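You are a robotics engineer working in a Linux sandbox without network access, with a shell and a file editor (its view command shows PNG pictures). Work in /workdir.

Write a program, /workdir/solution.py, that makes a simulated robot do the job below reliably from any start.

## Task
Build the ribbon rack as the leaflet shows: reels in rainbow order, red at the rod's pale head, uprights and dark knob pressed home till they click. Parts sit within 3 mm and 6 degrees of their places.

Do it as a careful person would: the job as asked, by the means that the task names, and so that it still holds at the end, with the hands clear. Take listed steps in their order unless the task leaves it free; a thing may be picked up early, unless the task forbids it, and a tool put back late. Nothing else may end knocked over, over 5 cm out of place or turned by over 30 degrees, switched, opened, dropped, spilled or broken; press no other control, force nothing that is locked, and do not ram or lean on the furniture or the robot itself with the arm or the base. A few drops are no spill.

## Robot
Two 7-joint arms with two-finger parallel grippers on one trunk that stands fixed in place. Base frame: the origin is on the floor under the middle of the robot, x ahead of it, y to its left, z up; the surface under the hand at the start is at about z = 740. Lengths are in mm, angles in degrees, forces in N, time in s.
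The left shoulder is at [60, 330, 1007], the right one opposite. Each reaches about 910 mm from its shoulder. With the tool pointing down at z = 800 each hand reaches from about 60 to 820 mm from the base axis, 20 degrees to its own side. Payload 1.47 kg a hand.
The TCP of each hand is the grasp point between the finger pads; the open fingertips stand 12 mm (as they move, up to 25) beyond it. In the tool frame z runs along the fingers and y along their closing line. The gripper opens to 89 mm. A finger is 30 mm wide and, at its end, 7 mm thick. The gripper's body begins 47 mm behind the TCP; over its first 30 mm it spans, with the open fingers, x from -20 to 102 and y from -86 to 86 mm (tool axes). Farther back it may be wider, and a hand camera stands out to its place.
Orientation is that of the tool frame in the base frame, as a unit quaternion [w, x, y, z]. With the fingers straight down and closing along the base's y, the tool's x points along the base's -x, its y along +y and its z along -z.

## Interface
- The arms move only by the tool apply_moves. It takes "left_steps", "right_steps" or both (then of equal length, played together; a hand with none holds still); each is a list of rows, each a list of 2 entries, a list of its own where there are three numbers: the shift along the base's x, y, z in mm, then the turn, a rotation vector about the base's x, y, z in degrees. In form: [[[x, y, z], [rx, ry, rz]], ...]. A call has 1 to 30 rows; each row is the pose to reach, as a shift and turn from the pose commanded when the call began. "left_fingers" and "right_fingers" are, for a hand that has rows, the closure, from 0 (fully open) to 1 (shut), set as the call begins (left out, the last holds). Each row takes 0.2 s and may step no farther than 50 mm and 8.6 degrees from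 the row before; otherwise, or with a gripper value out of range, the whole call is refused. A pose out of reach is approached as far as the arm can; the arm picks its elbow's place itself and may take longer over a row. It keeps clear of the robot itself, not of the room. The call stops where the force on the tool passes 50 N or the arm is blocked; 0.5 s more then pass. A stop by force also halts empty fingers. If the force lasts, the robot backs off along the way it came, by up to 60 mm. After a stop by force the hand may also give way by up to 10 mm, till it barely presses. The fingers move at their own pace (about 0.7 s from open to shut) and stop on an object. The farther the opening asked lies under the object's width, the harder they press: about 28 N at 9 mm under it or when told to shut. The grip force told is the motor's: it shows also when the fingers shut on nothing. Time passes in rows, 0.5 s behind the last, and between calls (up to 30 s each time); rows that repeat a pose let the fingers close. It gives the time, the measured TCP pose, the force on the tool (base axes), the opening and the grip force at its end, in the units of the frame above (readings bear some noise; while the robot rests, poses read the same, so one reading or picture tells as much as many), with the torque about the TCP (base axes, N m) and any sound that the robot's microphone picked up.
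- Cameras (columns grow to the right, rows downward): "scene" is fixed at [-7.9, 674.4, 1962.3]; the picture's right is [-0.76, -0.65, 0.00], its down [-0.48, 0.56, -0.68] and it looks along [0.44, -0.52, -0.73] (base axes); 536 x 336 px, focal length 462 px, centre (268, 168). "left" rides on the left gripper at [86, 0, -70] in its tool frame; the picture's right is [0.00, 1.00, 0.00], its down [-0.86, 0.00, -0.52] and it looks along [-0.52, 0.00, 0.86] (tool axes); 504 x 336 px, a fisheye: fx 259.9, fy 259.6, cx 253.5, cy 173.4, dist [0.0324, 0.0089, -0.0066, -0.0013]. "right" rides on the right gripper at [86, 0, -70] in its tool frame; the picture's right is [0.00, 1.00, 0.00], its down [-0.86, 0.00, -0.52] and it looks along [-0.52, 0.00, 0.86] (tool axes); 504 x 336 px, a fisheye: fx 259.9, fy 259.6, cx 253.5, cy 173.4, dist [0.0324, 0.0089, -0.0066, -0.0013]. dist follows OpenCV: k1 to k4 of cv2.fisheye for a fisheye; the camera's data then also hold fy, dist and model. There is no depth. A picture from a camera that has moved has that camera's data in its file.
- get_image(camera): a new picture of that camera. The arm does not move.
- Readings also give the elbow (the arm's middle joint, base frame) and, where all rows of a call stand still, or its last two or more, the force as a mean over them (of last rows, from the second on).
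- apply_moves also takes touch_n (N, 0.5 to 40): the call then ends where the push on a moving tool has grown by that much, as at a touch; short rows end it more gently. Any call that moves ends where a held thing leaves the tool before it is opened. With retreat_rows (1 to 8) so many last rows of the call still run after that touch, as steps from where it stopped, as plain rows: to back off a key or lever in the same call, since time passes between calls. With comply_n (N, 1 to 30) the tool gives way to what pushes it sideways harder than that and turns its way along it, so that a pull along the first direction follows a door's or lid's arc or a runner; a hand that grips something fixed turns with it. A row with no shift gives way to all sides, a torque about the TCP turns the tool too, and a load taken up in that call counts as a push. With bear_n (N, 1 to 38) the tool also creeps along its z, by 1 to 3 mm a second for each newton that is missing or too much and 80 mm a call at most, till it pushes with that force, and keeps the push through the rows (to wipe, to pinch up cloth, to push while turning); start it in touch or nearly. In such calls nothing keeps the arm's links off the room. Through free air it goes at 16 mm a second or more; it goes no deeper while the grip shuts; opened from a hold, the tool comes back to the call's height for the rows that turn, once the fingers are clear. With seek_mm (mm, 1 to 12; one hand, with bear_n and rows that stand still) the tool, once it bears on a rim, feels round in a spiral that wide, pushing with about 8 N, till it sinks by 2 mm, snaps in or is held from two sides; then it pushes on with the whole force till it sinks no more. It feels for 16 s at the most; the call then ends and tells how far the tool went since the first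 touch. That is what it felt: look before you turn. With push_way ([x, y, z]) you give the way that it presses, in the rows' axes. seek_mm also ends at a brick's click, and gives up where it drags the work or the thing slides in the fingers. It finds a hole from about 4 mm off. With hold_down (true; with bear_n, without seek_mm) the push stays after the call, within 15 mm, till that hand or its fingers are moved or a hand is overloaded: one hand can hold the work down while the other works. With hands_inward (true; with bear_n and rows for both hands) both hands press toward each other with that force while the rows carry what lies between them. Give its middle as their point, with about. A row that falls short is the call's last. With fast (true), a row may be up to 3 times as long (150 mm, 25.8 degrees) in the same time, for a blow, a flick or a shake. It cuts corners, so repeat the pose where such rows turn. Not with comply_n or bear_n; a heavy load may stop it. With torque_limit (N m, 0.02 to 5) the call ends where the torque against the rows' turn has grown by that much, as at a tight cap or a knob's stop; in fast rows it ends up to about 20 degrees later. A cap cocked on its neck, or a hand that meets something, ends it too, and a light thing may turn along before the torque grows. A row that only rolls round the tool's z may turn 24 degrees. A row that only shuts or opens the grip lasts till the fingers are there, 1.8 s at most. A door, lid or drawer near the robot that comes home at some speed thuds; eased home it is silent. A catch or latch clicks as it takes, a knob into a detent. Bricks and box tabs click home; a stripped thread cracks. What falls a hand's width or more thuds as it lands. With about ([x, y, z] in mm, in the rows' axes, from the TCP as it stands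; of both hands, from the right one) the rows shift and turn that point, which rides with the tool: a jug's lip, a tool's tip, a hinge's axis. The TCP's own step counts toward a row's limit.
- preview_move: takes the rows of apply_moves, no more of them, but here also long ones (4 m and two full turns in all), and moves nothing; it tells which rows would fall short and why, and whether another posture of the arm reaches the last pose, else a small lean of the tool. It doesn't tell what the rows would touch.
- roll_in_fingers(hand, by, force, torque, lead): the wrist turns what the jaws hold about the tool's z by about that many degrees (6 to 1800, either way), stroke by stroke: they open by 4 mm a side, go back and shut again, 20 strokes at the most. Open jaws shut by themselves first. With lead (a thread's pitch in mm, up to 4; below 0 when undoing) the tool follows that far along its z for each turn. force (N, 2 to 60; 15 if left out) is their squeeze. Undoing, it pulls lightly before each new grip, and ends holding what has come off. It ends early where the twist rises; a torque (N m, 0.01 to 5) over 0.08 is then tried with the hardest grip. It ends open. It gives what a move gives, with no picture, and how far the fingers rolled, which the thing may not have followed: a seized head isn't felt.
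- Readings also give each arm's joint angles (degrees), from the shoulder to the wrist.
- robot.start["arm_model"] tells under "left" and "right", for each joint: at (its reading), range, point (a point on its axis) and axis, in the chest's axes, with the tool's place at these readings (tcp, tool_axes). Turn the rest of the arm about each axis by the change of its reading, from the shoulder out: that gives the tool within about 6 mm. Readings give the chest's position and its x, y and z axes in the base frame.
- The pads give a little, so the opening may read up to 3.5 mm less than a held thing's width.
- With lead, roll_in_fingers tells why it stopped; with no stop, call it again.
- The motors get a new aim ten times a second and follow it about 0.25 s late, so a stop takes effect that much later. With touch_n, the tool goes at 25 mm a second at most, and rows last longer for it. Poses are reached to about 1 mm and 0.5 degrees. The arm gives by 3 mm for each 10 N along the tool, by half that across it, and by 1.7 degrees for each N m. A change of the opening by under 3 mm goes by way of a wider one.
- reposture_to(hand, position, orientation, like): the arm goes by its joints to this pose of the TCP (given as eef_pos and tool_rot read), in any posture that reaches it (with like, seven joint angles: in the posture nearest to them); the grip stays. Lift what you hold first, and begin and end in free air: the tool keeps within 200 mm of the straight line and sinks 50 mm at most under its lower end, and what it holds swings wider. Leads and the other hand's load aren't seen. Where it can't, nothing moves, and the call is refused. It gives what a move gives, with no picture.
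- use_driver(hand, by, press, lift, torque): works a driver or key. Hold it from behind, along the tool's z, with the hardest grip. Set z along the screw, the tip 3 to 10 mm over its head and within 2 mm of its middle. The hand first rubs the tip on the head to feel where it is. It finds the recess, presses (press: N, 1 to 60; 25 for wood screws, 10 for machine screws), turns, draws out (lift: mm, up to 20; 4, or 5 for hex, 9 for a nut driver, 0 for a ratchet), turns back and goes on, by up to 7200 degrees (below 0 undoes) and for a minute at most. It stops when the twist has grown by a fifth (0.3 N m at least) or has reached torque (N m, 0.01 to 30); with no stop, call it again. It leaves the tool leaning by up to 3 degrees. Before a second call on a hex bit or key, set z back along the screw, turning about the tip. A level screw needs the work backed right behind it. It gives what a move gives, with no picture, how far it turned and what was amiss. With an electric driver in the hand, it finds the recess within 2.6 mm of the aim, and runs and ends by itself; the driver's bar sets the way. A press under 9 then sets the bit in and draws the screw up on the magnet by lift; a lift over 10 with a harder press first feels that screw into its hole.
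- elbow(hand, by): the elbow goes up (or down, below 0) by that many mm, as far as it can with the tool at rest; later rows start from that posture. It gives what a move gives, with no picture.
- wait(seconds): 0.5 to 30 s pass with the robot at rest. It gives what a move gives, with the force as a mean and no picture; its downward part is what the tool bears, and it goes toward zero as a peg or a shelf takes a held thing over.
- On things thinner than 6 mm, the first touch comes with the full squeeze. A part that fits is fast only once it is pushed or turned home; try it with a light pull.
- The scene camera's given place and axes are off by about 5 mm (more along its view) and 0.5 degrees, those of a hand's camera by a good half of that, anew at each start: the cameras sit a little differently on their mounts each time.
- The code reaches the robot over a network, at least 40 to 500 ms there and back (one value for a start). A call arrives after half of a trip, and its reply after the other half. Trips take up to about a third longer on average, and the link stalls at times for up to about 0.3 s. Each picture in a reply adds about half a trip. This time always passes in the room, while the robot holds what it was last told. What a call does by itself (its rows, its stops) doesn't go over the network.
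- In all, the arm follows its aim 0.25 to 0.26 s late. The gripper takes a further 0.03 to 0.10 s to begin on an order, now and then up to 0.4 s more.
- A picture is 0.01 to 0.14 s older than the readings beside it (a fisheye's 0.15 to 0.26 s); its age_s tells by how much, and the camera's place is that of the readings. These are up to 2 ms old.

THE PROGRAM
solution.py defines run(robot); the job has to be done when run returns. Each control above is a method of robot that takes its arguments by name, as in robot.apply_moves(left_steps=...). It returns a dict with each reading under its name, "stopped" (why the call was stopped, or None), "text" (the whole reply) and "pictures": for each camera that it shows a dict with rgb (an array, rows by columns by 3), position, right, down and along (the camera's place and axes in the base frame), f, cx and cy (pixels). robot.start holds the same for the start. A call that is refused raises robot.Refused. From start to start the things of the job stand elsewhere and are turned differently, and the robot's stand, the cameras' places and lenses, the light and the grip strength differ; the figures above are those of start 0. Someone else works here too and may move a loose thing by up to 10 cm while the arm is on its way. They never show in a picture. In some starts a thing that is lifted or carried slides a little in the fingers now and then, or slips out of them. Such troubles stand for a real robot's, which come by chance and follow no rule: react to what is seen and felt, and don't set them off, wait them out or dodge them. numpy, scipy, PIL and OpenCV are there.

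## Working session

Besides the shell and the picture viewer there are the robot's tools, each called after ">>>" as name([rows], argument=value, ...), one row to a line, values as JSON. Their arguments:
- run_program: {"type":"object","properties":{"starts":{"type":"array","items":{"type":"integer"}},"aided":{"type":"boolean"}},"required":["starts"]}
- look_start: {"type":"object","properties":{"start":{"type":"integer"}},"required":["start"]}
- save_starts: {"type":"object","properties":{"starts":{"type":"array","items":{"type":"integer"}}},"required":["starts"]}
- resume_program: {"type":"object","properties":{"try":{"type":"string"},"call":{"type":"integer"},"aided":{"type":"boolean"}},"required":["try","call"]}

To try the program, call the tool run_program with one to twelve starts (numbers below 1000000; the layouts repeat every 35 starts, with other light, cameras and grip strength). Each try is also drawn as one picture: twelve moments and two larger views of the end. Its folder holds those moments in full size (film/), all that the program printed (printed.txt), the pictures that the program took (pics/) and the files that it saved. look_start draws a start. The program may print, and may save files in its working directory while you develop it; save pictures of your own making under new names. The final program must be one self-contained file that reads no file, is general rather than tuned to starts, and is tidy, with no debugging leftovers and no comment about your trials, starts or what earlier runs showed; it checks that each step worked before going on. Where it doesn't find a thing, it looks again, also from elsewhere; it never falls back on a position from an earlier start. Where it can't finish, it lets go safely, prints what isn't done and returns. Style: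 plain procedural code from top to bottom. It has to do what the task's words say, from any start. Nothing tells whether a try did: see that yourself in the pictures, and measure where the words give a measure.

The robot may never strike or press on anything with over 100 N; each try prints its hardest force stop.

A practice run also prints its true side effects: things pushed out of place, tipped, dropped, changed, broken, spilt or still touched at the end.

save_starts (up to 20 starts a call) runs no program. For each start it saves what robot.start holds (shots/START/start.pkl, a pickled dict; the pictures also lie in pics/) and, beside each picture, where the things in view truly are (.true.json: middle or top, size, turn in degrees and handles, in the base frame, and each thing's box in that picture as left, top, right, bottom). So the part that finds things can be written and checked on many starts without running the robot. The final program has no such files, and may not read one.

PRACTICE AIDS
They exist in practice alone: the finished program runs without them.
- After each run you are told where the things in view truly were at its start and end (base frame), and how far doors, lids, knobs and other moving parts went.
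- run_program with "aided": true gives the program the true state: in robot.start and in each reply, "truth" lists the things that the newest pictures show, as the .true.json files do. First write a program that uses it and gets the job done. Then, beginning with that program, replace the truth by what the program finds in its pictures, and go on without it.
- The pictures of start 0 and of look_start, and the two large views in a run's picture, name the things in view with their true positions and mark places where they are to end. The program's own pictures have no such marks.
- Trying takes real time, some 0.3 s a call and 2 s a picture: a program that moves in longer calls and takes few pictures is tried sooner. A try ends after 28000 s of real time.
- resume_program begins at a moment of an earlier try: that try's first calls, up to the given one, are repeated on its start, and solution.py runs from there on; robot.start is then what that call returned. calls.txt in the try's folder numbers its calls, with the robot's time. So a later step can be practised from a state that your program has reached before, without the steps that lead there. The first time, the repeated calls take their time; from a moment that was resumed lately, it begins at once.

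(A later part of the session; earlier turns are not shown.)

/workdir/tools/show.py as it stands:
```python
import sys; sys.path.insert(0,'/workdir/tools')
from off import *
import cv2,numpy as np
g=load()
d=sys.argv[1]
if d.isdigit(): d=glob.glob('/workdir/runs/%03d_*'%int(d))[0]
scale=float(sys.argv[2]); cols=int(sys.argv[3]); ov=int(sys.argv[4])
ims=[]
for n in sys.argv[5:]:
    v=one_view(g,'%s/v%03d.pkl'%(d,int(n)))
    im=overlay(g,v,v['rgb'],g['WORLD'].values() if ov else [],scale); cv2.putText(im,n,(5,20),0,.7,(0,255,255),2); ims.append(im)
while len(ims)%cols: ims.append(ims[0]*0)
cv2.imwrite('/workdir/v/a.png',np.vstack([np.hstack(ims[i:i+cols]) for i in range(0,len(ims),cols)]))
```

>>> run_program(starts=[0,1,2,3,5,9,10,12], aided=true)

```text
start 0: the program ran to its end; ended at 659 s after 356 calls; force stops 0; side effects: none; picture: runs/016_start0/film.png
truly, at the start (base frame, mm): ribbon rack base middle [710.0, -48.0, 769.0], turned -91.0 degrees; ribbon rod middle [601.0, 164.0, 774.0], turned -1.0 degrees; red ribbon reel middle [670.0, -384.0, 761.0], turned 25.0 degrees; orange ribbon reel middle [522.0, -63.0, 761.0], turned -123.0 degrees; yellow ribbon reel middle [747.0, -211.0, 761.0], turned 11.0 degrees; green ribbon reel middle [516.0, -260.0, 761.0], turned 27.0 degrees; blue ribbon reel middle [749.0, -414.0, 760.0], turned -177.0 degrees; purple ribbon reel middle [670.0, -257.0, 761.0], turned 7.0 degrees; walnut upright middle [772.0, 230.0, 790.0], turned -91.0 degrees; walnut upright middle [772.0, 174.0, 790.0], turned -91.0 degrees; walnut end knob middle [617.0, -158.0, 758.0], turned -52.0 degrees
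truly, at the end (base frame, mm): ribbon rack base middle [712.0, -43.0, 769.0], turned -90.0 degrees; ribbon rod middle [712.0, -39.0, 808.0], turned 0.0 degrees; red ribbon reel middle [712.0, 22.0, 808.0], turned -180.0 degrees; orange ribbon reel middle [712.0, -3.0, 808.0], turned -180.0 degrees; yellow ribbon reel middle [712.0, -28.0, 808.0], turned -180.0 degrees; green ribbon reel middle [712.0, -54.0, 808.0], turned 0.0 degrees; blue ribbon reel middle [712.0, -82.0, 808.0], turned -180.0 degrees; purple ribbon reel middle [712.0, -107.0, 808.0], turned 0.0 degrees; walnut upright middle [711.0, 42.0, 792.0], turned -90.0 degrees; walnut upright middle [712.0, -128.0, 792.0], turned -90.0 degrees; walnut end knob middle [712.0, -144.0, 808.0], turned 0.0 degrees; rod cradle middle [599.0, 173.0, 762.0], turned -91.0 degrees; yellow baby t-shirt middle [726.0, 455.0, 772.0]
Trouble with the upright 1: the left hand cannot reach where it has to go
Trouble with the red: the red is not where it was
The ribbon rack is built.

start 1: the program ran to its end; ended at 224 s after 119 calls; force stops 0; side effects: none; picture: runs/016_start1/film.png
truly, at the start (base frame, mm): ribbon rack base middle [681.0, 93.0, 769.0], turned -75.0 degrees; ribbon rod middle [552.0, 261.0, 774.0], turned 0.0 degrees; red ribbon reel middle [586.0, -247.0, 761.0], turned 175.0 degrees; orange ribbon reel middle [438.0, 29.0, 757.0], turned -118.0 degrees; yellow ribbon reel middle [710.0, -128.0, 761.0], turned -166.0 degrees; green ribbon reel middle [472.0, -173.0, 761.0], turned -89.0 degrees; blue ribbon reel middle [762.0, -234.0, 761.0], turned -173.0 degrees; purple ribbon reel middle [632.0, -168.0, 761.0], turned -178.0 degrees; walnut upright middle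 [723.0, 328.0, 790.0], turned -90.0 degrees; walnut upright middle [723.0, 272.0, 790.0], turned -90.0 degrees; walnut end knob middle [522.0, -28.0, 758.0], turned 98.0 degrees; yellow baby t-shirt middle [676.0, 555.0, 772.0]
truly, at the end (base frame, mm): ribbon rack base middle [674.0, 89.0, 769.0], turned -75.0 degrees; ribbon rod middle [552.0, 261.0, 774.0], turned 0.0 degrees; red ribbon reel middle [586.0, -247.0, 761.0], turned 175.0 degrees; orange ribbon reel middle [438.0, 29.0, 757.0], turned -118.0 degrees; yellow ribbon reel middle [710.0, -128.0, 761.0], turned -166.0 degrees; green ribbon reel middle [472.0, -173.0, 761.0], turned -89.0 degrees; blue ribbon reel middle [762.0, -234.0, 761.0], turned -173.0 degrees; purple ribbon reel middle [632.0, -168.0, 761.0], turned -178.0 degrees; walnut upright middle [652.0, 171.0, 792.0], turned -74.0 degrees; walnut upright middle [779.0, 318.0, 759.0], turned 1.0 degrees; walnut end knob middle [522.0, -28.0, 758.0], turned 98.0 degrees; rod cradle middle [553.0, 270.0, 762.0], turned -90.0 degrees; pink baby t-shirt middle [677.0, -446.0, 773.0]; yellow baby t-shirt middle [676.0, 555.0, 772.0]
Trouble with the upright 1: the upright 1 did not click into its slot
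Trouble with the upright 1: the upright 1 cannot be made out in the fingers
Trouble with the upright 1: no hand can take the upright 1 where it lies
Trouble with the upright 1: no hand can take the upright 1 where it lies
Trouble with the upright 1: no hand can take the upright 1 where it lies
Not done: fit_upright (upright 1), set_reel (red), set_reel (orange), set_reel (yellow), set_reel (green), set_reel (blue), set_reel (purple), start_rod (rod), push_rod_home (rod), fit_knob (knob), spread_reels (base), check_rack (base); no hand can take the upright 1 where it lies.

start 2: the program ran to its end; ended at 791 s after 511 calls; force stops 0; side effects: none; picture: runs/016_start2/film.png
truly, at the start (base frame, mm): ribbon rack base middle [685.0, 76.0, 769.0], turned -89.0 degrees; ribbon rod middle [552.0, 261.0, 774.0], turned 0.0 degrees; red ribbon reel middle [601.0, -266.0, 761.0], turned -76.0 degrees; orange ribbon reel middle [582.0, 0.0, 761.0], turned -91.0 degrees; yellow ribbon reel middle [723.0, -150.0, 761.0], turned -90.0 degrees; green ribbon reel middle [412.0, -154.0, 752.0], turned -39.0 degrees; blue ribbon reel middle [686.0, -277.0, 761.0], turned -36.0 degrees; purple ribbon reel middle [636.0, -117.0, 761.0], turned -131.0 degrees; walnut upright middle [723.0, 328.0, 790.0], turned -90.0 degrees; walnut upright middle [723.0, 272.0, 790.0], turned -90.0 degrees; walnut end knob middle [464.0, -19.0, 758.0], turned 54.0 degrees; pink baby t-shirt middle [677.0, -446.0, 773.0]; rod cradle middle [553.0, 270.0, 762.0], turned -90.0 degrees; grey project board middle [623.0, 50.0, 744.0], turned -90.0 degrees; upright holder middle [723.0, 300.0, 758.0], turned -90.0 degrees
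truly, at the end (base frame, mm): ribbon rack base middle [682.0, 78.0, 769.0], turned -82.0 degrees; ribbon rod middle [681.0, 82.0, 808.0], turned 8.0 degrees; red ribbon reel middle [673.0, 143.0, 808.0], turned 8.0 degrees; orange ribbon reel middle [676.0, 118.0, 808.0], turned -172.0 degrees; yellow ribbon reel middle [680.0, 94.0, 808.0], turned -172.0 degrees; green ribbon reel middle [683.0, 68.0, 808.0], turned 8.0 degrees; blue ribbon reel middle [687.0, 40.0, 808.0], turned 8.0 degrees; purple ribbon reel middle [691.0, 15.0, 808.0], turned -172.0 degrees; walnut upright middle [670.0, 163.0, 792.0], turned -81.0 degrees; walnut upright middle [694.0, -6.0, 792.0], turned -81.0 degrees; walnut end knob middle [696.0, -22.0, 808.0], turned 8.0 degrees; rod cradle middle [552.0, 270.0, 762.0], turned -90.0 degrees; pink baby t-shirt middle [677.0, -446.0, 773.0]; yellow baby t-shirt middle [676.0, 555.0, 772.0]
Trouble with the upright 1: the upright 1 did not click into its slot
Trouble with the upright 1: the base is not where it was
Trouble with the rod: the rod did not go into the upright's hole
Trouble with the rod: the rod did not go into the upright's hole
Trouble with the base: not all reels can be made out on the rod
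Trouble with the base: the base is not where it was
Trouble with the base: the base is not where it was
Trouble with the base: the base is not where it was
Trouble with the base: the base is not where it was
Not done: spread_reels (base), check_rack (base); the base is not where it was.

start 3: the program ran to its end; ended at 680 s after 359 calls; force stops 0; side effects: none; picture: runs/016_start3/film.png
truly, at the start (base frame, mm): ribbon rack base middle [663.0, -50.0, 769.0], turned -90.0 degrees; ribbon rod middle [552.0, 161.0, 774.0], turned 0.0 degrees; red ribbon reel middle [706.0, -433.0, 757.0], turned 131.0 degrees; orange ribbon reel middle [441.0, -139.0, 757.0], turned 84.0 degrees; yellow ribbon reel middle [723.0, -250.0, 761.0], turned -90.0 degrees; green ribbon reel middle [511.0, -328.0, 761.0], turned 116.0 degrees; blue ribbon reel middle [728.0, -350.0, 761.0], turned -90.0 degrees; purple ribbon reel middle [628.0, -240.0, 761.0], turned -90.0 degrees; walnut upright middle [723.0, 228.0, 790.0], turned -90.0 degrees; walnut upright middle [723.0, 172.0, 790.0], turned -90.0 degrees; walnut end knob middle [561.0, -198.0, 758.0], turned 16.0 degrees; rod cradle middle [553.0, 170.0, 762.0], turned -90.0 degrees; grey project board middle [623.0, -50.0, 744.0], turned -90.0 degrees; pink baby t-shirt middle [677.0, -546.0, 773.0]
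truly, at the end (base frame, mm): ribbon rack base middle [666.0, -46.0, 769.0], turned -90.0 degrees; ribbon rod middle [666.0, -42.0, 808.0], turned 0.0 degrees; red ribbon reel middle [666.0, 18.0, 808.0], turned 180.0 degrees; orange ribbon reel middle [666.0, -7.0, 808.0], turned 180.0 degrees; yellow ribbon reel middle [665.0, -34.0, 808.0], turned 180.0 degrees; green ribbon reel middle [665.0, -59.0, 808.0], turned 180.0 degrees; blue ribbon reel middle [665.0, -84.0, 808.0], turned 180.0 degrees; purple ribbon reel middle [666.0, -110.0, 808.0], turned 180.0 degrees; walnut upright middle [666.0, 39.0, 792.0], turned -89.0 degrees; walnut upright middle [666.0, -131.0, 792.0], turned -89.0 degrees; walnut end knob middle [665.0, -146.0, 808.0], turned 0.0 degrees; yellow baby t-shirt middle [676.0, 455.0, 772.0]; rod cradle middle [551.0, 170.0, 762.0], turned -90.0 degrees; pink baby t-shirt middle [677.0, -546.0, 773.0]
The ribbon rack is built.

start 5: the program ran to its end; ended at 711 s after 440 calls; force stops 0; side effects: none; picture: runs/016_start5/film.png
truly, at the start (base frame, mm): ribbon rack base middle [659.0, 28.0, 769.0], turned 5.0 degrees; ribbon rod middle [552.0, 311.0, 774.0], turned 0.0 degrees; red ribbon reel middle [636.0, -246.0, 761.0], turned -90.0 degrees; orange ribbon reel middle [471.0, 64.0, 761.0], turned 101.0 degrees; yellow ribbon reel middle [723.0, -100.0, 761.0], turned -90.0 degrees; green ribbon reel middle [456.0, -157.0, 760.0], turned 149.0 degrees; blue ribbon reel middle [741.0, -172.0, 761.0], turned 8.0 degrees; purple ribbon reel middle [644.0, -93.0, 761.0], turned -66.0 degrees; walnut upright middle [723.0, 378.0, 790.0], turned -90.0 degrees; walnut upright middle [723.0, 322.0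, 790.0], turned -90.0 degrees; walnut end knob middle [497.0, -26.0, 758.0], turned 26.0 degrees; rod cradle middle [553.0, 320.0, 762.0], turned -90.0 degrees; grey project board middle [623.0, 100.0, 744.0], turned -90.0 degrees
truly, at the end (base frame, mm): ribbon rack base middle [646.0, 101.0, 769.0], turned -90.0 degrees; ribbon rod middle [646.0, 105.0, 808.0], turned 0.0 degrees; red ribbon reel middle [647.0, 168.0, 808.0], turned 180.0 degrees; orange ribbon reel middle [646.0, 143.0, 808.0], turned 0.0 degrees; yellow ribbon reel middle [646.0, 118.0, 808.0], turned 180.0 degrees; green ribbon reel middle [646.0, 88.0, 808.0], turned 0.0 degrees; blue ribbon reel middle [646.0, 62.0, 808.0], turned 0.0 degrees; purple ribbon reel middle [646.0, 37.0, 808.0], turned 180.0 degrees; walnut upright middle [647.0, 186.0, 792.0], turned -90.0 degrees; walnut upright middle [646.0, 16.0, 792.0], turned -90.0 degrees; walnut end knob middle [646.0, 0.0, 808.0], turned 0.0 degrees; rod cradle middle [553.0, 320.0, 762.0], turned -90.0 degrees; pink baby t-shirt middle [677.0, -396.0, 773.0]
Trouble with the rod: the rod sticks in the reels
Trouble with the rod: the rod did not go into the upright's hole
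The ribbon rack is built.

start 9: the program ran to its end; ended at 669 s after 371 calls; force stops 0; side effects: none; picture: runs/016_start9/film.png
truly, at the start (base frame, mm): ribbon rack base middle [445.0, 246.0, 766.0], turned 89.0 degrees; ribbon rod middle [552.0, 261.0, 774.0], turned 0.0 degrees; red ribbon reel middle [609.0, -271.0, 761.0], turned -91.0 degrees; orange ribbon reel middle [565.0, 24.0, 761.0], turned 75.0 degrees; yellow ribbon reel middle [727.0, -112.0, 761.0], turned 76.0 degrees; green ribbon reel middle [524.0, -202.0, 761.0], turned 31.0 degrees; blue ribbon reel middle [767.0, -293.0, 761.0], turned -113.0 degrees; purple ribbon reel middle [628.0, -140.0, 761.0], turned -90.0 degrees; walnut upright middle [723.0, 328.0, 790.0], turned -90.0 degrees; walnut upright middle [723.0, 272.0, 790.0], turned -90.0 degrees; walnut end knob middle [499.0, -54.0, 758.0], turned -131.0 degrees; rod cradle middle [553.0, 270.0, 762.0], turned -90.0 degrees; upright holder middle [723.0, 300.0, 758.0], turned -90.0 degrees; yellow baby t-shirt middle [676.0, 555.0, 772.0]; grey project board middle [623.0, 50.0, 744.0], turned -90.0 degrees
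truly, at the end (base frame, mm): ribbon rack base middle [680.0, 75.0, 769.0], turned 92.0 degrees; ribbon rod middle [680.0, 78.0, 808.0], turned 2.0 degrees; red ribbon reel middle [678.0, 141.0, 808.0], turned -178.0 degrees; orange ribbon reel middle [679.0, 114.0, 808.0], turned 2.0 degrees; yellow ribbon reel middle [680.0, 89.0, 808.0], turned -178.0 degrees; green ribbon reel middle [681.0, 64.0, 808.0], turned 2.0 degrees; blue ribbon reel middle [682.0, 36.0, 808.0], turned -178.0 degrees; purple ribbon reel middle [683.0, 9.0, 808.0], turned -178.0 degrees; walnut upright middle [678.0, 160.0, 792.0], turned -87.0 degrees; walnut upright middle [683.0, -10.0, 792.0], turned -88.0 degrees; walnut end knob middle [684.0, -27.0, 808.0], turned -178.0 degrees; rod cradle middle [551.0, 270.0, 762.0], turned -90.0 degrees; pink baby t-shirt middle [677.0, -446.0, 773.0]; yellow baby t-shirt middle [676.0, 555.0, 772.0]
Trouble with the base: the base left the fingers
The ribbon rack is built.

start 10: the program ran to its end; ended at 553 s after 351 calls; force stops 0; side effects: none; picture: runs/016_start10/film.png
truly, at the start (base frame, mm): ribbon rack base middle [663.0, 50.0, 769.0], turned -90.0 degrees; ribbon rod middle [552.0, 261.0, 774.0], turned 0.0 degrees; red ribbon reel middle [626.0, -345.0, 752.0], turned 90.0 degrees; orange ribbon reel middle [572.0, 5.0, 761.0], turned 12.0 degrees; yellow ribbon reel middle [719.0, -136.0, 761.0], turned 38.0 degrees; green ribbon reel middle [509.0, -228.0, 761.0], turned -133.0 degrees; blue ribbon reel middle [800.0, -296.0, 758.0], turned -44.0 degrees; purple ribbon reel middle [628.0, -140.0, 761.0], turned -90.0 degrees; walnut upright middle [723.0, 328.0, 790.0], turned -90.0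 degrees; walnut upright middle [723.0, 272.0, 790.0], turned -90.0 degrees; walnut end knob middle [560.0, -64.0, 758.0], turned 56.0 degrees; rod cradle middle [553.0, 270.0, 762.0], turned -90.0 degrees; grey project board middle [623.0, 50.0, 744.0], turned -90.0 degrees; upright holder middle [723.0, 300.0, 758.0], turned -90.0 degrees
truly, at the end (base frame, mm): ribbon rack base middle [663.0, 55.0, 769.0], turned -89.0 degrees; ribbon rod middle [663.0, 58.0, 808.0], turned 1.0 degrees; red ribbon reel middle [663.0, 119.0, 808.0], turned 1.0 degrees; orange ribbon reel middle [663.0, 94.0, 808.0], turned 1.0 degrees; yellow ribbon reel middle [663.0, 69.0, 808.0], turned -179.0 degrees; green ribbon reel middle [663.0, 41.0, 808.0], turned -179.0 degrees; blue ribbon reel middle [664.0, 16.0, 808.0], turned -179.0 degrees; purple ribbon reel middle [664.0, -9.0, 808.0], turned -179.0 degrees; walnut upright middle [663.0, 140.0, 792.0], turned -89.0 degrees; walnut upright middle [664.0, -30.0, 792.0], turned -89.0 degrees; walnut end knob middle [664.0, -46.0, 808.0], turned 1.0 degrees; rod cradle middle [552.0, 270.0, 762.0], turned -90.0 degrees; pink baby t-shirt middle [677.0, -446.0, 773.0]; yellow baby t-shirt middle [676.0, 555.0, 772.0]
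The ribbon rack is built.

start 12: the program ran to its end; ended at 273 s after 143 calls; force stops 0; side effects: none; picture: runs/016_start12/film.png
truly, at the start (base frame, mm): ribbon rack base middle [663.0, 50.0, 769.0], turned -90.0 degrees; ribbon rod middle [552.0, 261.0, 774.0], turned 0.0 degrees; red ribbon reel middle [591.0, -327.0, 758.0], turned -140.0 degrees; orange ribbon reel middle [574.0, 6.0, 761.0], turned -84.0 degrees; yellow ribbon reel middle [723.0, -150.0, 761.0], turned -90.0 degrees; green ribbon reel middle [455.0, -207.0, 760.0], turned 133.0 degrees; blue ribbon reel middle [676.0, -275.0, 761.0], turned 9.0 degrees; purple ribbon reel middle [631.0, -120.0, 761.0], turned -73.0 degrees; walnut upright middle [723.0, 328.0, 790.0], turned -90.0 degrees; walnut upright middle [723.0, 272.0, 790.0], turned -90.0 degrees; walnut end knob middle [472.0, -76.0, 758.0], turned 122.0 degrees; rod cradle middle [553.0, 270.0, 762.0], turned -90.0 degrees; grey project board middle [623.0, 50.0, 744.0], turned -90.0 degrees; upright holder middle [723.0, 300.0, 758.0], turned -90.0 degrees; pink baby t-shirt middle [677.0, -446.0, 773.0]
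truly, at the end (base frame, mm): ribbon rack base middle [649.0, 94.0, 769.0], turned -81.0 degrees; ribbon rod middle [552.0, 261.0, 774.0], turned 0.0 degrees; red ribbon reel middle [591.0, -327.0, 758.0], turned -140.0 degrees; orange ribbon reel middle [574.0, 6.0, 761.0], turned -84.0 degrees; yellow ribbon reel middle [723.0, -150.0, 761.0], turned -90.0 degrees; green ribbon reel middle [455.0, -207.0, 760.0], turned 133.0 degrees; blue ribbon reel middle [676.0, -275.0, 761.0], turned 9.0 degrees; purple ribbon reel middle [631.0, -120.0, 761.0], turned -73.0 degrees; walnut upright middle [637.0, 178.0, 792.0], turned -81.0 degrees; walnut upright middle [724.0, 275.0, 790.0], turned -90.0 degrees; walnut end knob middle [472.0, -76.0, 758.0], turned 122.0 degrees; rod cradle middle [553.0, 270.0, 762.0], turned -90.0 degrees; pink baby t-shirt middle [677.0, -446.0, 773.0]; yellow baby t-shirt middle [676.0, 555.0, 772.0]
Trouble with the upright 1: the upright 1 did not click into its slot
Trouble with the upright 1: the right hand cannot look at the rack
Trouble with the upright 1: the upright 1 is not where it was
Trouble with the upright 1: the upright 1 is not where it was
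Trouble with the upright 1: the right hand cannot look at the rack
Not done: fit_upright (upright 1), set_reel (red), set_reel (orange), set_reel (yellow), set_reel (green), set_reel (blue), set_reel (purple), start_rod (rod), push_rod_home (rod), fit_knob (knob), spread_reels (base), check_rack (base); the right hand cannot look at the rack.
```

```bash
cd /workdir; cat /tmp/dry1.txt | cut -c1-330; for s in 1 12; do echo ==== $s; sed -n '/saved s02/,$p' runs/016_start$s/log.txt | head -50 | cut -c1-300; done
```

```text
2 39s [] cost>35: {} high: {} swings 56
3 47s [] cost>35: {} high: {} swings 52
4 62s [] cost>35: {} high: {} swings 54
6 138s [] cost>35: {} high: {} swings 53
7 35s [] cost>35: {} high: {} swings 55
8 31s [] cost>35: {} high: {} swings 53
11 16s [] cost>35: {} high: {} swings 57
13 17s [] cost>35: {} high: {} swings 53
14 23s [] cost>35: {} high: {} swings 56
15 21s [] cost>35: {} high: {'blue': (2, 300)} swings 54
16 17s [] cost>35: {} high: {} swings 56
17 25s [] cost>35: {} high: {'yellow': (2, 184)} swings 57
19 21s [] cost>35: {} high: {} swings 55
20 40s [] cost>35: {} high: {'yellow': (2, 203)} swings 56
21 47s [] cost>35: {} high: {} swings 52
22 47s [] cost>35: {} high: {} swings 54
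23 27s [] cost>35: {} high: {} swings 55
24 31s [] cost>35: {} high: {'blue': (2, 177)} swings 49
25 36s [] cost>35: {} high: {} swings 54
26 28s [] cost>35: {} high: {} swings 54
27 28s [] cost>35: {} high: {} swings 55
28 27s [] cost>35: {} high: {} swings 55
30 28s [] cost>35: {} high: {} swings 53
31 33s [] cost>35: {} high: {} swings 55
32 28s [] cost>35: {} high: {} swings 52
33 47s [] cost>35: {} high: {'yellow': (2, 192)} swings 58
34 19s ['tight right None -4 @fit_upright upright 1', 'tight right None -6 @spread_reels base', 'tight right None -7 @check_rack base'] cost>35: {} high: {} swings 57
upright {'far': 407.2, 'top': 153.6, 'swings': 1.7, 'deg': 23.5, 'minx': 671.6}
reel {'far': 489.4, 'top': 138.4, 'swings': 1.8, 'deg': 124.1, 'minx': 568.9}
rod {'far': 398.3, 'top': 112.9, 'swings': 1.0, 'deg': 37.9, 'minx': 552.8}
knob {'far': 432.7, 'top': 103.7, 'swings': 1.0, 'deg': 108.9, 'minx': 470.4}
==== 1
[59] == saved s02
[59] plan upright 1 7.0 left 12
[65] fit upright 1 q 0.75 1 by [-0.34 -0.74  0.53] [ 0.01 -0.03  0.  ]
[68] closed F[-0.6  0.   0.3] T[ 0.    0.   -0.01] gap 12.2 [-0.12 -0.03  1.09]
[74] fit base q 0.84 1 by [-0.03  0.39 -0.38] [-0.   -0.   -0.07]
[74] fit upright 1 q 0.69 1 by [-1.68 -0.   -0.45] [ 0.87 -2.18 -4.69]
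[77]    <77 apply_moves the left tool went since the first touch: [5.8, 0.6, -13.2] | stopped in row 4 (left hand): it sank and bears again, or is held from two sides; the commanded pose is now the measured one || 
[77] press 16 upright 1 [-85.95  -5.82  60.68] rot[ 0.6 -0.5 -3.3] F[-0.6 -0.1  0.8] T[-0.02 -0.04 -0.02] gap 12.2
[78] press 26 upright 1 [-86.75 -10.7   51.14] rot[-0.3 -0.3 -3.1] F[-3.6  4.9 19. ] T[ 0.19  0.08 -0.03] gap 12.2
[78] TROUBLE upright 1 the upright 1 did not click into its slot
[84] fit base q 0.79 1 by [-5.43 -3.07 -2.26] [ 0.32 -0.19  0.17]
[84] fit holder q 0.72 1 by [-0.42  0.06 -0.01] [ 0.03 -0.03  0.04]
[84] fit cradle q 0.61 1 by [ 0.97 -0.38 -0.27] [0.07 0.   0.03]
[84] fit red q 0.87 1 by [-0.14  0.06  0.11] [-0.04 -0.04 -0.  ]
[84] fit orange q 0.89 1 by [0.94 0.47 0.  ] [-0.02  0.01 -0.  ]
[84] fit yellow q 0.84 1 by [-0.07  0.57  0.06] [ 0.03 -0.05  0.  ]
[84] fit green q 0.83 1 by [ 0.34 -0.11 -0.28] [-0.    0.03  0.  ]
[84] fit blue q 0.87 1 by [-0.14  0.2  -0.32] [-0.   -0.03  0.  ]
[84] fit purple q 0.83 1 by [ 0.07  0.41 -0.06] [ 0.01 -0.02 -0.  ]
[84] fit knob q 0.68 1 by [0.37 0.78 0.11] [0.02 0.01 0.  ]
[84] fit rod q 0.74 1 by [-0.63 -0.26 -0.18] [ 0.09 -0.    0.5 ]
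[89] fit base q 0.82 1 by [-0.79 -1.49  2.34] [ 0.    0.   -0.03]
[89] fit upright 1 q 0.40 21 by [ 0.16  0.11 -1.61] [-5.49 16.32 -3.18]
[89] TROUBLE upright 1 the upright 1 cannot be made out in the fingers
[93] press 8 upright 1 [163.67 -96.44  56.79] rot[ -0.1   0.4 -15.1] F[ 0.2 -1.   6.7] T[-0.05  0.06 -0.03] gap 12.2
[103] fit base q 0.84 1 by [-0.16 -0.12  0.11] [-0.2  -0.07 -0.01]
[103] fit holder q 0.78 1 by [ 0.43 -1.13  0.91] [ 0.01 -0.07 -0.02]
[103] fit cradle q 0.69 1 by [ 0.24 -0.07  0.18] [ 0.13 -0.02  0.44]
[103] fit red q 0.89 1 by [-0.16 -0.16 -0.33] [-0.09 -0.05 -0.  ]
[103] fit orange q 0.91 1 by [-0.02 -0.21  0.26] [-0.01 -0.01 -0.  ]
[103] fit yellow q 0.88 1 by [-0.28 -0.32  0.29] [-0.07 -0.06 -0.  ]
[103] fit green q 0.85 1 by [-0.73 -0.   -0.44] [-0.03  0.03  0.  ]
[103] fit blue q 0.89 1 by [-0.38 -0.26  0.31] [-0.06 -0.02 -0.  ]
[103] fit purple q 0.87 1 by [-0.23 -0.2   0.12] [-0.05 -0.05 -0.  ]
[103] fit knob q 0.70 1 by [-0.   -0.17  0.53] [0.   0.01 0.  ]
[103] fit upright 1 q 0.20 1 by [ 1.33 -0.64  0.77] [ 0.07 -0.02 -0.  ]
[103] found again upright 1 [782.4 302.6 743.7] x[-0.068, 0.102, -0.992] z[0.191, -0.975, -0.114]
[103] fit rod q 0.70 1 by [-1.34 -0.7  -0.57] [ 0.01 -0.    0.17]
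[103] plan upright 1 1000.0 None None
[103] TROUBLE upright 1 no hand can take the upright 1 where it lies
[110] fit base q 0.84 1 by [ 0.03  0.02 -0.05] [-0.05 -0.05 -0.  ]
[110] fit holder q 0.81 1 by [-0.01  0.09 -0.  ] [-0.03 -0.06 -0.01]
[110] fit cradle q 0.70 1 by [-0.01  0.06  0.  ] [0.1  0.03 0.4 ]
[110] fit red q 0.90 1 by [ 0.01 -0.04 -0.06] [-0.1  -0.06 -0.  ]
[110] fit orange q 0.91 1 by [-0.02  0.01  0.01] [-0.01 -0.   -0.  ]
[110] fit yellow q 0.87 1 by [-0.06  0.04  0.01] [-0.07 -0.04 -0.  ]
[110] fit green q 0.85 1 by [-0.03 -0.01 -0.05] [-0.03  0.02  0.  ]
[110] fit blue q 0.89 1 by [-0.02 -0.03 -0.04] [-0.05 -0.02 -0.  ]
[110] fit purple q 0.87 1 by [-0.02  0.02 -0.06] [-0.03 -0.03 -0.  ]
[110] fit knob q 0.71 1 by [-0.04  0.01  0.12] [ 0.01 -0.   -0.  ]
==== 12
[57] == saved s02
[57] plan upright 1 6.3 left 12
[63] fit upright 1 q 0.77 1 by [-0.05 -0.29  0.65] [ 0.01 -0.03  0.03]
[67] closed F[ 0.   0.2 -0.7] T[0.   0.02 0.02] gap 11.9 [0.34 0.96 0.08]
[73] fit base q 0.85 1 by [ 0.46  0.39 -0.66] [ 0.   -0.   -0.08]
[73] fit upright 1 q 0.76 1 by [-1.37  1.75 -1.07] [ 0.4  -1.29 -3.81]
[76]    <76 apply_moves the left tool went since the first touch: [3.7, 1.0, -13.6] | stopped in row 4 (left hand): it sank and bears again, or is held from two sides; the commanded pose is now the measured one || 
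[76] press 16 upright 1 [-84.62  -3.79  61.61] rot[-0.  -1.  -3.2] F[-0.4 -0.5  2. ] T[ 0.02 -0.15 -0.04] gap 11.9
[77] press 26 upright 1 [-85.51  -5.98  58.5 ] rot[-0.4 -1.  -3.2] F[-10.5   6.3  23.8] T[ 0.31  0.2  -0.08] gap 11.9
[77] TROUBLE upright 1 the upright 1 did not click into its slot
[83] fit base q 0.29 1 by [-1.03 -0.09 -0.13] [-0.03 -0.02  0.15]
[83] found again base [661.4  62.4 748.9] x[0.058, -0.998, -0.0] z[0.0, 0.0, 1.0]
[83] fit cradle q 0.73 1 by [ 0.47 -0.24 -0.11] [0.1  0.01 0.04]
[83] fit red q 0.87 1 by [ 0.26 -0.05 -0.46] [ 0.03 -0.02 -0.  ]
[83] fit orange q 0.86 1 by [ 0.51  0.07 -0.12] [0.03 0.   0.  ]
[83] fit yellow q 0.86 1 by [ 0.13  0.16 -0.15] [ 0.01 -0.01  0.  ]
[83] fit green q 0.89 1 by [ 0.17  0.04 -0.38] [ 0.03 -0.01  0.01]
[83] fit blue q 0.88 1 by [ 0.25 -0.07 -0.02] [-0.03 -0.01 -0.  ]
[83] fit purple q 0.88 1 by [ 0.35  0.31 -0.03] [ 0.02 -0.04 -0.  ]
[83] fit knob q 0.67 1 by [1.07 1.06 0.2 ] [ 0.02  0.01 -0.  ]
[83] fit rod q 0.70 1 by [-0.36 -0.12 -0.23] [ 0.01  0.   -0.14]
[85] TROUBLE upright 1 the right hand cannot look at the rack
[91] press 8 upright 1 [-205.75   75.39   72.68] rot[ -0.3  -0.6 176.5] F[-1.2 -0.2  7.8] T[0.02 0.1  0.  ] gap 11.9
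[100] fit base q 0.48 1 by [ 0.66  3.56 -0.27] [-0.29 -0.03  1.16]
[100] fit holder q 0.84 1 by [ 0.5   1.55 -0.58] [ 0.01 -0.02  0.22]
[100] fit cradle q 0.72 1 by [ 0.18  0.41 -0.36] [ 0.06 -0.02  0.04]
[100] fit red q 0.87 1 by [ 0.03 -0.17 -0.46] [ 0.01 -0.02 -0.  ]
[100] fit orange q 0.88 1 by [-0.13  0.11 -0.34] [-0.01  0.02  0.  ]
[100] fit yellow q 0.90 1 by [-0.23 -0.02 -0.1 ] [-0.02 -0.02 -0.  ]
[100] fit green q 0.90 1 by [-0.37  0.04 -0.71] [-0.01  0.   -0.  ]
[100] fit blue q 0.89 1 by [-0.12 -0.01 -0.27] [-0.03 -0.04 -0.  ]
[100] fit purple q 0.89 1 by [-0.25  0.03  0.03] [-0.02 -0.04 -0.  ]
[100] fit knob q 0.73 1 by [-0.01 -0.16  0.77] [ 0.  0. -0.]
[100] fit upright 1 q 0.62 1 by [-3.28  0.68 -2.78] [ 0.06  0.02 -0.08]
[100] fit rod q 0.72 1 by [-1.27 -0.67 -0.01] [-0.01 -0.    0.15]
[100] plan upright 1 2.2 left 12
[104] fit upright 1 q 0.46 1 by [ 1.41  0.89 -3.58] [-0.   -0.   -0.01]
[104] TROUBLE upright 1 the upright 1 is not where it was
[112] fit base q 0.51 1 by [-0.23  2.69 -0.27] [-0.07 -0.03  0.13]
[112] fit holder q 0.86 1 by [-0.2  -0.42  0.35] [ 0.01 -0.05 -0.07]
[112] fit cradle q 0.72 1 by [-0.17 -0.55  0.37] [ 0.04  0.01 -0.03]
[112] fit red q 0.88 1 by [ 0.03 -0.06 -0.4 ] [ 0.01 -0.02 -0.  ]
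[112] fit orange q 0.87 1 by [-0.1  -0.06 -0.04] [-0.   -0.01 -0.  ]
[112] fit yellow q 0.90 1 by [-0.06 -0.07  0.09] [-0.03 -0.03 -0.  ]
[112] fit green q 0.89 1 by [-0.14 -0.09  0.05] [0.04 0.02 0.01]
[112] fit blue q 0.87 1 by [-0.14 -0.06  0.16] [-0.04 -0.01 -0.  ]
[112] fit purple q 0.89 1 by [-0.07 -0.14  0.02] [-0.01 -0.02  0.  ]
[112] fit knob q 0.74 1 by [-0.17 -0.03  0.3 ] [-0.01  0.01  0.  ]
[112] fit upright 1 q 0.67 1 by [-0.37  0.54 -1.22] [ 0.14  0.04 -0.  ]
[112] fit rod q 0.70 1 by [ 0.34  0.01 -0.08] [-0.04  0.   -0.01]
```

View /workdir/runs/016_start1/film.png

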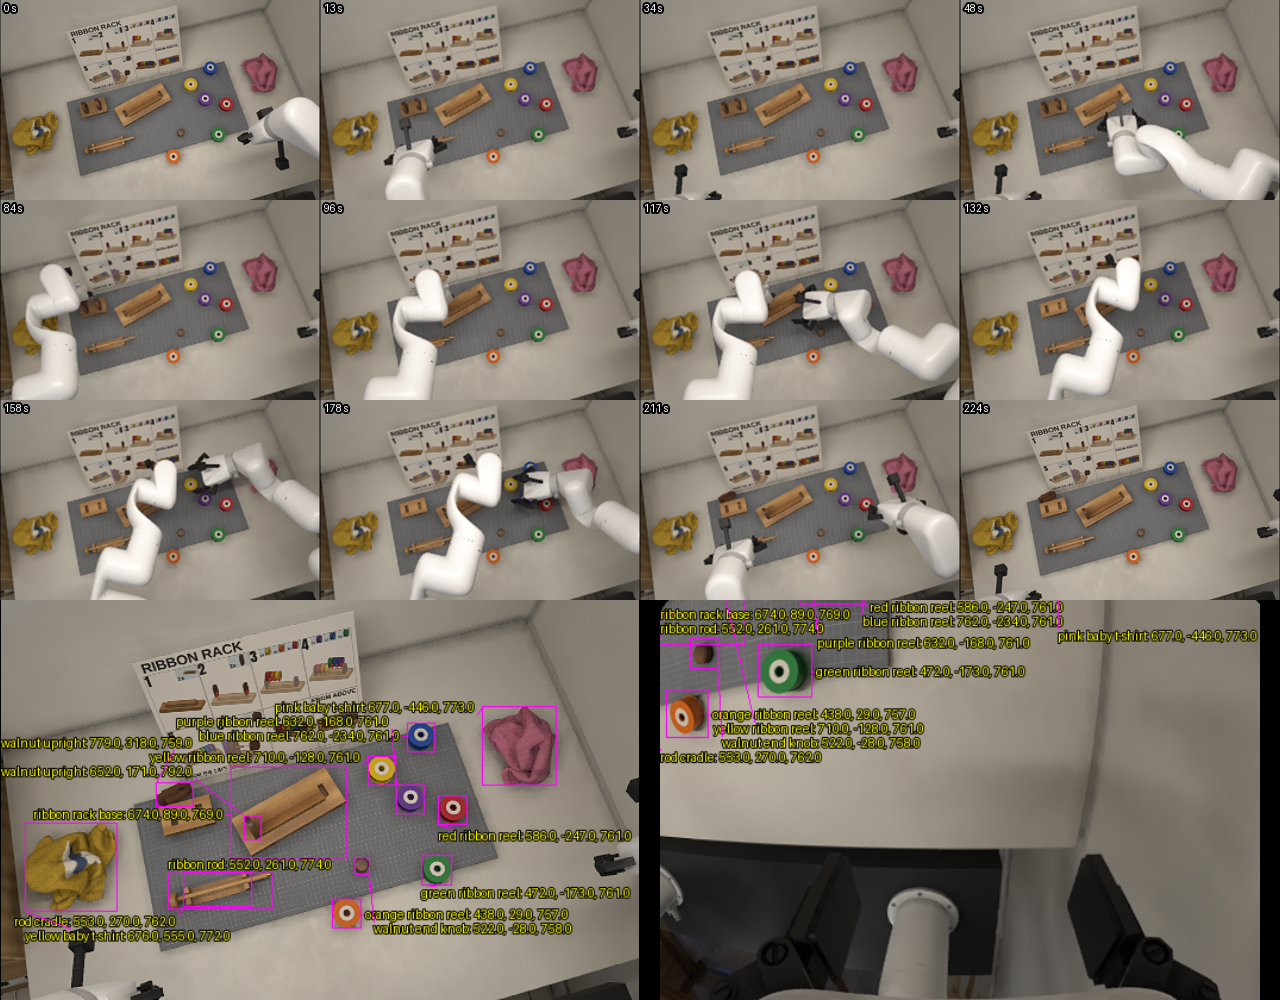

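```bash
cd /workdir; ls runs/016_start1/v*.pkl | xargs -n1 basename | tr '\n' ' '; echo; sed -n '/saved s01/,/saved s02/p' runs/016_start1/log.txt | cut -c1-250; for s in 0 2 3 5 9 10; do echo == $s; sed -n '/saved s01/,/saved s03/p' runs/016_start$s/log.txt | grep -E "fit upright|since|press|TROUB|heard" | cut -c1-170; done; python3 tools/show.py runs/016_start1 1.6 2 1 73 74 88 89
```

```text
v004.pkl v005.pkl v009.pkl v012.pkl v015.pkl v018.pkl v022.pkl v025.pkl v028.pkl v031.pkl v036.pkl v046.pkl v047.pkl v058.pkl v059.pkl v065.pkl v073.pkl v074.pkl v084.pkl v088.pkl v089.pkl v102.pkl v103.pkl v109.pkl v110.pkl v116.pkl v117.pkl 
[31] == saved s01
[31] plan upright 2 2.7 left 12
[36] fit upright 2 q 0.84 1 by [-0.53 -0.63  0.6 ] [-0.01 -0.02 -0.02]
[40] closed F[ 1.4  0.  -0.5] T[ 0.06 -0.02  0.01] gap 12.0 [0.04 0.05 0.53]
[47] fit base q 0.85 1 by [-0.01 -0.21  0.21] [-0.   -0.   -0.05]
[47] fit upright 2 q 0.73 1 by [ 1.57 -0.83  1.41] [ 0.26  1.79 -0.6 ]
[54]    <54 apply_moves the left tool went since the first touch: [1.0, 0.2, -0.9] | heard: snap | stopped in row 4 (left hand): it sank and bears again, or is held from two sides; the commanded pose is now the measured one || 
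[54] press 16 upright 2 [84.99 -0.81 60.92] rot[ 0.8 -0.5 -0.3] F[-0.3  0.3  1.2] T[0.04 0.07 0.01] gap 12.0
[59] fit base q 0.85 1 by [-0.02 -0.12 -0.02] [-0.  0.  0.]
[59] fit upright 2 q 0.76 1 by [-0.02 -0.14 -0.52] [-0.42 -0.2   0.38]
[59] upright 2 [84.87  0.05 59.48] rot[-0.1  0.5  0.4]
[59] == saved s02
== 0
[36] fit upright 2 q 0.81 1 by [-0.62 -0.79  0.47] [ 0.04 -0.03  0.03]
[46] fit upright 2 q 0.78 1 by [0.38 0.03 0.85] [ 0.74  0.54 -2.21]
[49]    <49 apply_moves the left tool went since the first touch: [-0.2, 0.6, -13.0] | heard: snap | stopped in row 4 (left hand): it sank and bears again, or is held fro
[49] press 16 upright 2 [85.9   0.22 60.39] rot[ 0.  -0.3 -2.2] F[ 0.4 -0.6  1.4] T[ 0.02 -0.03 -0.01] gap 12.0
[54] fit upright 2 q 0.78 1 by [-0.08  0.18 -0.49] [-0.02 -0.35 -0.11]
[60] fit upright 1 q 0.77 1 by [-0.61 -0.56  0.37] [ 0.02 -0.02  0.04]
[65] TROUBLE upright 1 the left hand cannot reach where it has to go
[75] fit upright 1 q 0.80 1 by [0.3  0.67 0.85] [0.24 0.04 0.04]
[83]    <83 apply_moves the left tool went since the first touch: [0.4, 0.2, -12.8] | heard: snap | stopped in row 4 (left hand): it sank and bears again, or is held from
[83] press 16 upright 1 [-84.39  -0.95  60.5 ] rot[ 0.1 -0.3  0.1] F[ 1.1  0.3 -0.3] T[0.01 0.01 0.  ] gap 12.0
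[88] fit upright 1 q 0.76 1 by [-0.02  0.1   0.07] [ 1.25 -0.51  0.1 ]
== 2
[36] fit upright 2 q 0.85 1 by [-0.19 -1.12  1.48] [ 0.02 -0.03 -0.01]
[46] fit upright 2 q 0.71 1 by [ 0.47 -0.7   0.33] [ 0.55  1.25 -0.78]
[49]    <49 apply_moves the left tool went since the first touch: [0.8, -0.1, -0.8] | heard: snap | stopped in row 4 (left hand): it sank and bears again, or is held from
[49] press 16 upright 2 [84.97 -0.92 60.53] rot[ 0.6 -0.4 -0.1] F[-1.1 -0.7  0.1] T[ 0.   -0.02  0.03] gap 12.1
[54] fit upright 2 q 0.80 1 by [-0.1  -0.2   0.06] [-0.1  -0.46  0.77]
[60] fit upright 1 q 0.80 1 by [-0.27 -1.32  0.82] [ 0.07 -0.03  0.02]
[70] fit upright 1 q 0.78 1 by [-1.04  0.59 -0.54] [ 0.56 -1.98 -3.97]
[74]    <74 apply_moves the left tool went since the first touch: [3.3, 2.3, -13.3] | stopped in row 4 (left hand): it sank and bears again, or is held from two sides; th
[74] press 16 upright 1 [-83.49  -3.64  61.22] rot[ 0.5  0.1 -3.4] F[-0.5 -0.1  1.7] T[ 0.05 -0.14 -0.02] gap 12.1
[75] press 26 upright 1 [-84.62  -5.12  59.21] rot[ 0.   0.1 -3.5] F[-12.7   5.7  24.5] T[ 0.36  0.2  -0.03] gap 12.1
[75] TROUBLE upright 1 the upright 1 did not click into its slot
[86] TROUBLE upright 1 the base is not where it was
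[92] press 8 upright 1 [178.98 -54.36  71.02] rot[-0.5  0.1 -5.3] F[-0.8  0.4  7.1] T[-0.02  0.07 -0.01] gap 12.1
[101] fit upright 1 q 0.64 1 by [-3.47  0.02 -1.98] [ 0.04 -0.02 -0.03]
[105] fit upright 1 q 0.78 1 by [  0.4   -0.34 -10.29] [-0.03  0.05 -0.05]
[115] fit upright 1 q 0.73 1 by [-0.98  0.42 -1.21] [ 1.68 -1.78 -3.63]
[119]    <119 apply_moves the left tool went since the first touch: [-2.7, -1.3, -13.3] | heard: snap | stopped in row 4 (left hand): it sank and bears again, or is held 
[119] press 16 upright 1 [-84.61   2.02  58.43] rot[-1.4 -1.5 -3.4] F[-0.8  0.   0.4] T[ 0.08 -0.13 -0.03] gap 12.1
[124] fit upright 1 q 0.74 1 by [ 0.08 -0.61  0.09] [ 0.95 -0.11  0.28]
== 3
[40] fit upright 2 q 0.80 1 by [-0.21 -0.31  0.68] [ 0.03 -0.03  0.02]
[51] fit upright 2 q 0.70 1 by [ 0.91 -0.99  0.68] [ 0.46  1.46 -1.23]
[57]    <57 apply_moves the left tool went since the first touch: [1.0, -0.2, -0.9] | heard: snap | stopped in row 4 (left hand): it sank and bears again, or is held from
[57] press 16 upright 2 [85.   -0.86 60.35] rot[ 0.8 -0.4 -0.1] F[-0.7 -0.7  0.5] T[ 0.   -0.02  0.  ] gap 12.0
[62] fit upright 2 q 0.79 1 by [-0.07 -0.13  0.04] [-0.21 -0.23  0.69]
[68] fit upright 1 q 0.71 1 by [-1.51  0.03 -1.88] [-0.03 -0.   -0.01]
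[78] fit upright 1 q 0.80 1 by [ 1.6  -0.85  2.88] [ 1.12  0.12 -0.93]
[87]    <87 apply_moves the left tool went since the first touch: [0.1, -1.1, -0.9] | heard: snap | stopped in row 4 (left hand): it sank and bears again, or is held from
[87] press 16 upright 1 [-85.25  -0.36  60.35] rot[ 0.  -1.2 -0.1] F[ 0.6 -0.4 -0.4] T[-0.03 -0.05 -0.04] gap 12.0
[92] fit upright 1 q 0.78 1 by [-0.1  -0.02  0.16] [ 0.9  -0.43  0.62]
== 5
[57] fit upright 2 q 0.81 1 by [ 0.15 -0.47  0.83] [-0.02 -0.02 -0.03]
[68] fit upright 2 q 0.74 1 by [ 0.85 -1.1   0.65] [-0.34  1.53 -0.25]
[72]    <72 apply_moves the left tool went since the first touch: [1.1, 0.1, -0.9] | heard: snap | stopped in row 4 (left hand): it sank and bears again, or is held from 
[72] press 16 upright 2 [85.02 -0.86 60.41] rot[ 0.8  0.  -0.1] F[-0.3  0.4 -0.4] T[-0.04  0.   -0.02] gap 11.8
[77] fit upright 2 q 0.82 1 by [ 0.09 -0.28 -0.26] [-0.43 -0.31  0.6 ]
[83] fit upright 1 q 0.88 1 by [ 0.42 -1.16  0.97] [ 0.03 -0.03 -0.01]
[95] fit upright 1 q 0.76 1 by [ 0.57 -0.99 -4.94] [ 0.56  0.73 -0.67]
[104]    <104 apply_moves the left tool went since the first touch: [0.4, -0.4, -0.9] | heard: snap | stopped in row 4 (left hand): it sank and bears again, or is held fr
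[104] press 16 upright 1 [-85.19  -0.28  60.99] rot[ 0.1 -0.5 -0.1] F[0.2 0.9 0.9] T[ 0.07  0.01 -0.05] gap 12.0
[109] fit upright 1 q 0.78 1 by [ 0.09  0.04 -0.02] [-0.1   0.04  0.78]
== 9
[55] fit upright 2 q 0.76 1 by [-0.08 -1.78  1.94] [ 0.01 -0.01  0.01]
[66] fit upright 2 q 0.74 1 by [0.7  0.62 0.67] [ 0.43  1.02 -0.74]
[69]    <69 apply_moves the left tool went since the first touch: [0.8, -0.1, -0.8] | heard: snap | stopped in row 4 (left hand): it sank and bears again, or is held from
[69] press 16 upright 2 [84.81 -0.75 60.96] rot[ 0.5 -0.2 -0. ] F[-0.3 -0.6 -0.2] T[ 0.03 -0.01  0.03] gap 12.0
[74] fit upright 2 q 0.77 1 by [-0.18 -0.1   0.13] [ 0.04 -0.27  0.86]
[80] fit upright 1 q 0.74 1 by [-1.04 -1.4   0.61] [ 0.   -0.02  0.02]
[89] fit upright 1 q 0.75 1 by [-0.57  1.44  0.36] [ 0.1  -1.99 -3.89]
[92]    <92 apply_moves the left tool went since the first touch: [-5.0, 1.1, -13.8] | stopped in row 4 (left hand): it sank and bears again, or is held from two sides; t
[92] press 16 upright 1 [-84.47   3.76  59.95] rot[-1.   0.7 -2.9] F[-1.3  0.6  1. ] T[ 0.01 -0.03  0.  ] gap 12.0
[93]    <93 apply_moves heard: snap || 
[93] press 26 upright 1 [-85.32   1.61  53.83] rot[-1.7  0.8 -2.9] F[-9.1  4.4 19.9] T[ 0.42 -0.07 -0.07] gap 12.0
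[98] fit upright 1 q 0.70 1 by [-0.14 -0.04 -0.64] [ 0.73 -0.09  0.45]
== 10
[40] fit upright 2 q 0.82 1 by [-1.31 -0.15 -0.11] [-0.02 -0.03 -0.  ]
[51] fit upright 2 q 0.76 3 by [  0.74  -0.81 -22.2 ] [ 0.6   5.45 -0.29]
[54]    <54 apply_moves the left tool went since the first touch: [-0.4, -0.7, -0.9] | heard: snap | stopped in row 4 (left hand): it sank and bears again, or is held fro
[54] press 16 upright 2 [85.02 -0.02 60.54] rot[-0.2 -0.5 -0.1] F[0.1 0.5 0.1] T[-0.02 -0.04  0.04] gap 12.0
[59] fit upright 2 q 0.80 1 by [-0.05 -0.04 -0.08] [-0.25 -0.06 -0.06]
[65] fit upright 1 q 0.75 1 by [-1.01 -0.06 -0.47] [-0.05 -0.01 -0.04]
[74] fit upright 1 q 0.80 1 by [ 0.87 -0.64  1.72] [ 0.21  0.16 -0.37]
[77]    <77 apply_moves the left tool went since the first touch: [-0.2, -0.3, -0.9] | heard: snap | stopped in row 4 (left hand): it sank and bears again, or is held fro
[77] press 16 upright 1 [-85.29  -0.3   60.79] rot[ 0.1 -0.2  0. ] F[-0.3  0.4  0.7] T[ 0.05 -0.01 -0.01] gap 12.2
[82] fit upright 1 q 0.79 1 by [ 0.22  0.1  -0.07] [0.09 0.13 0.3 ]
```

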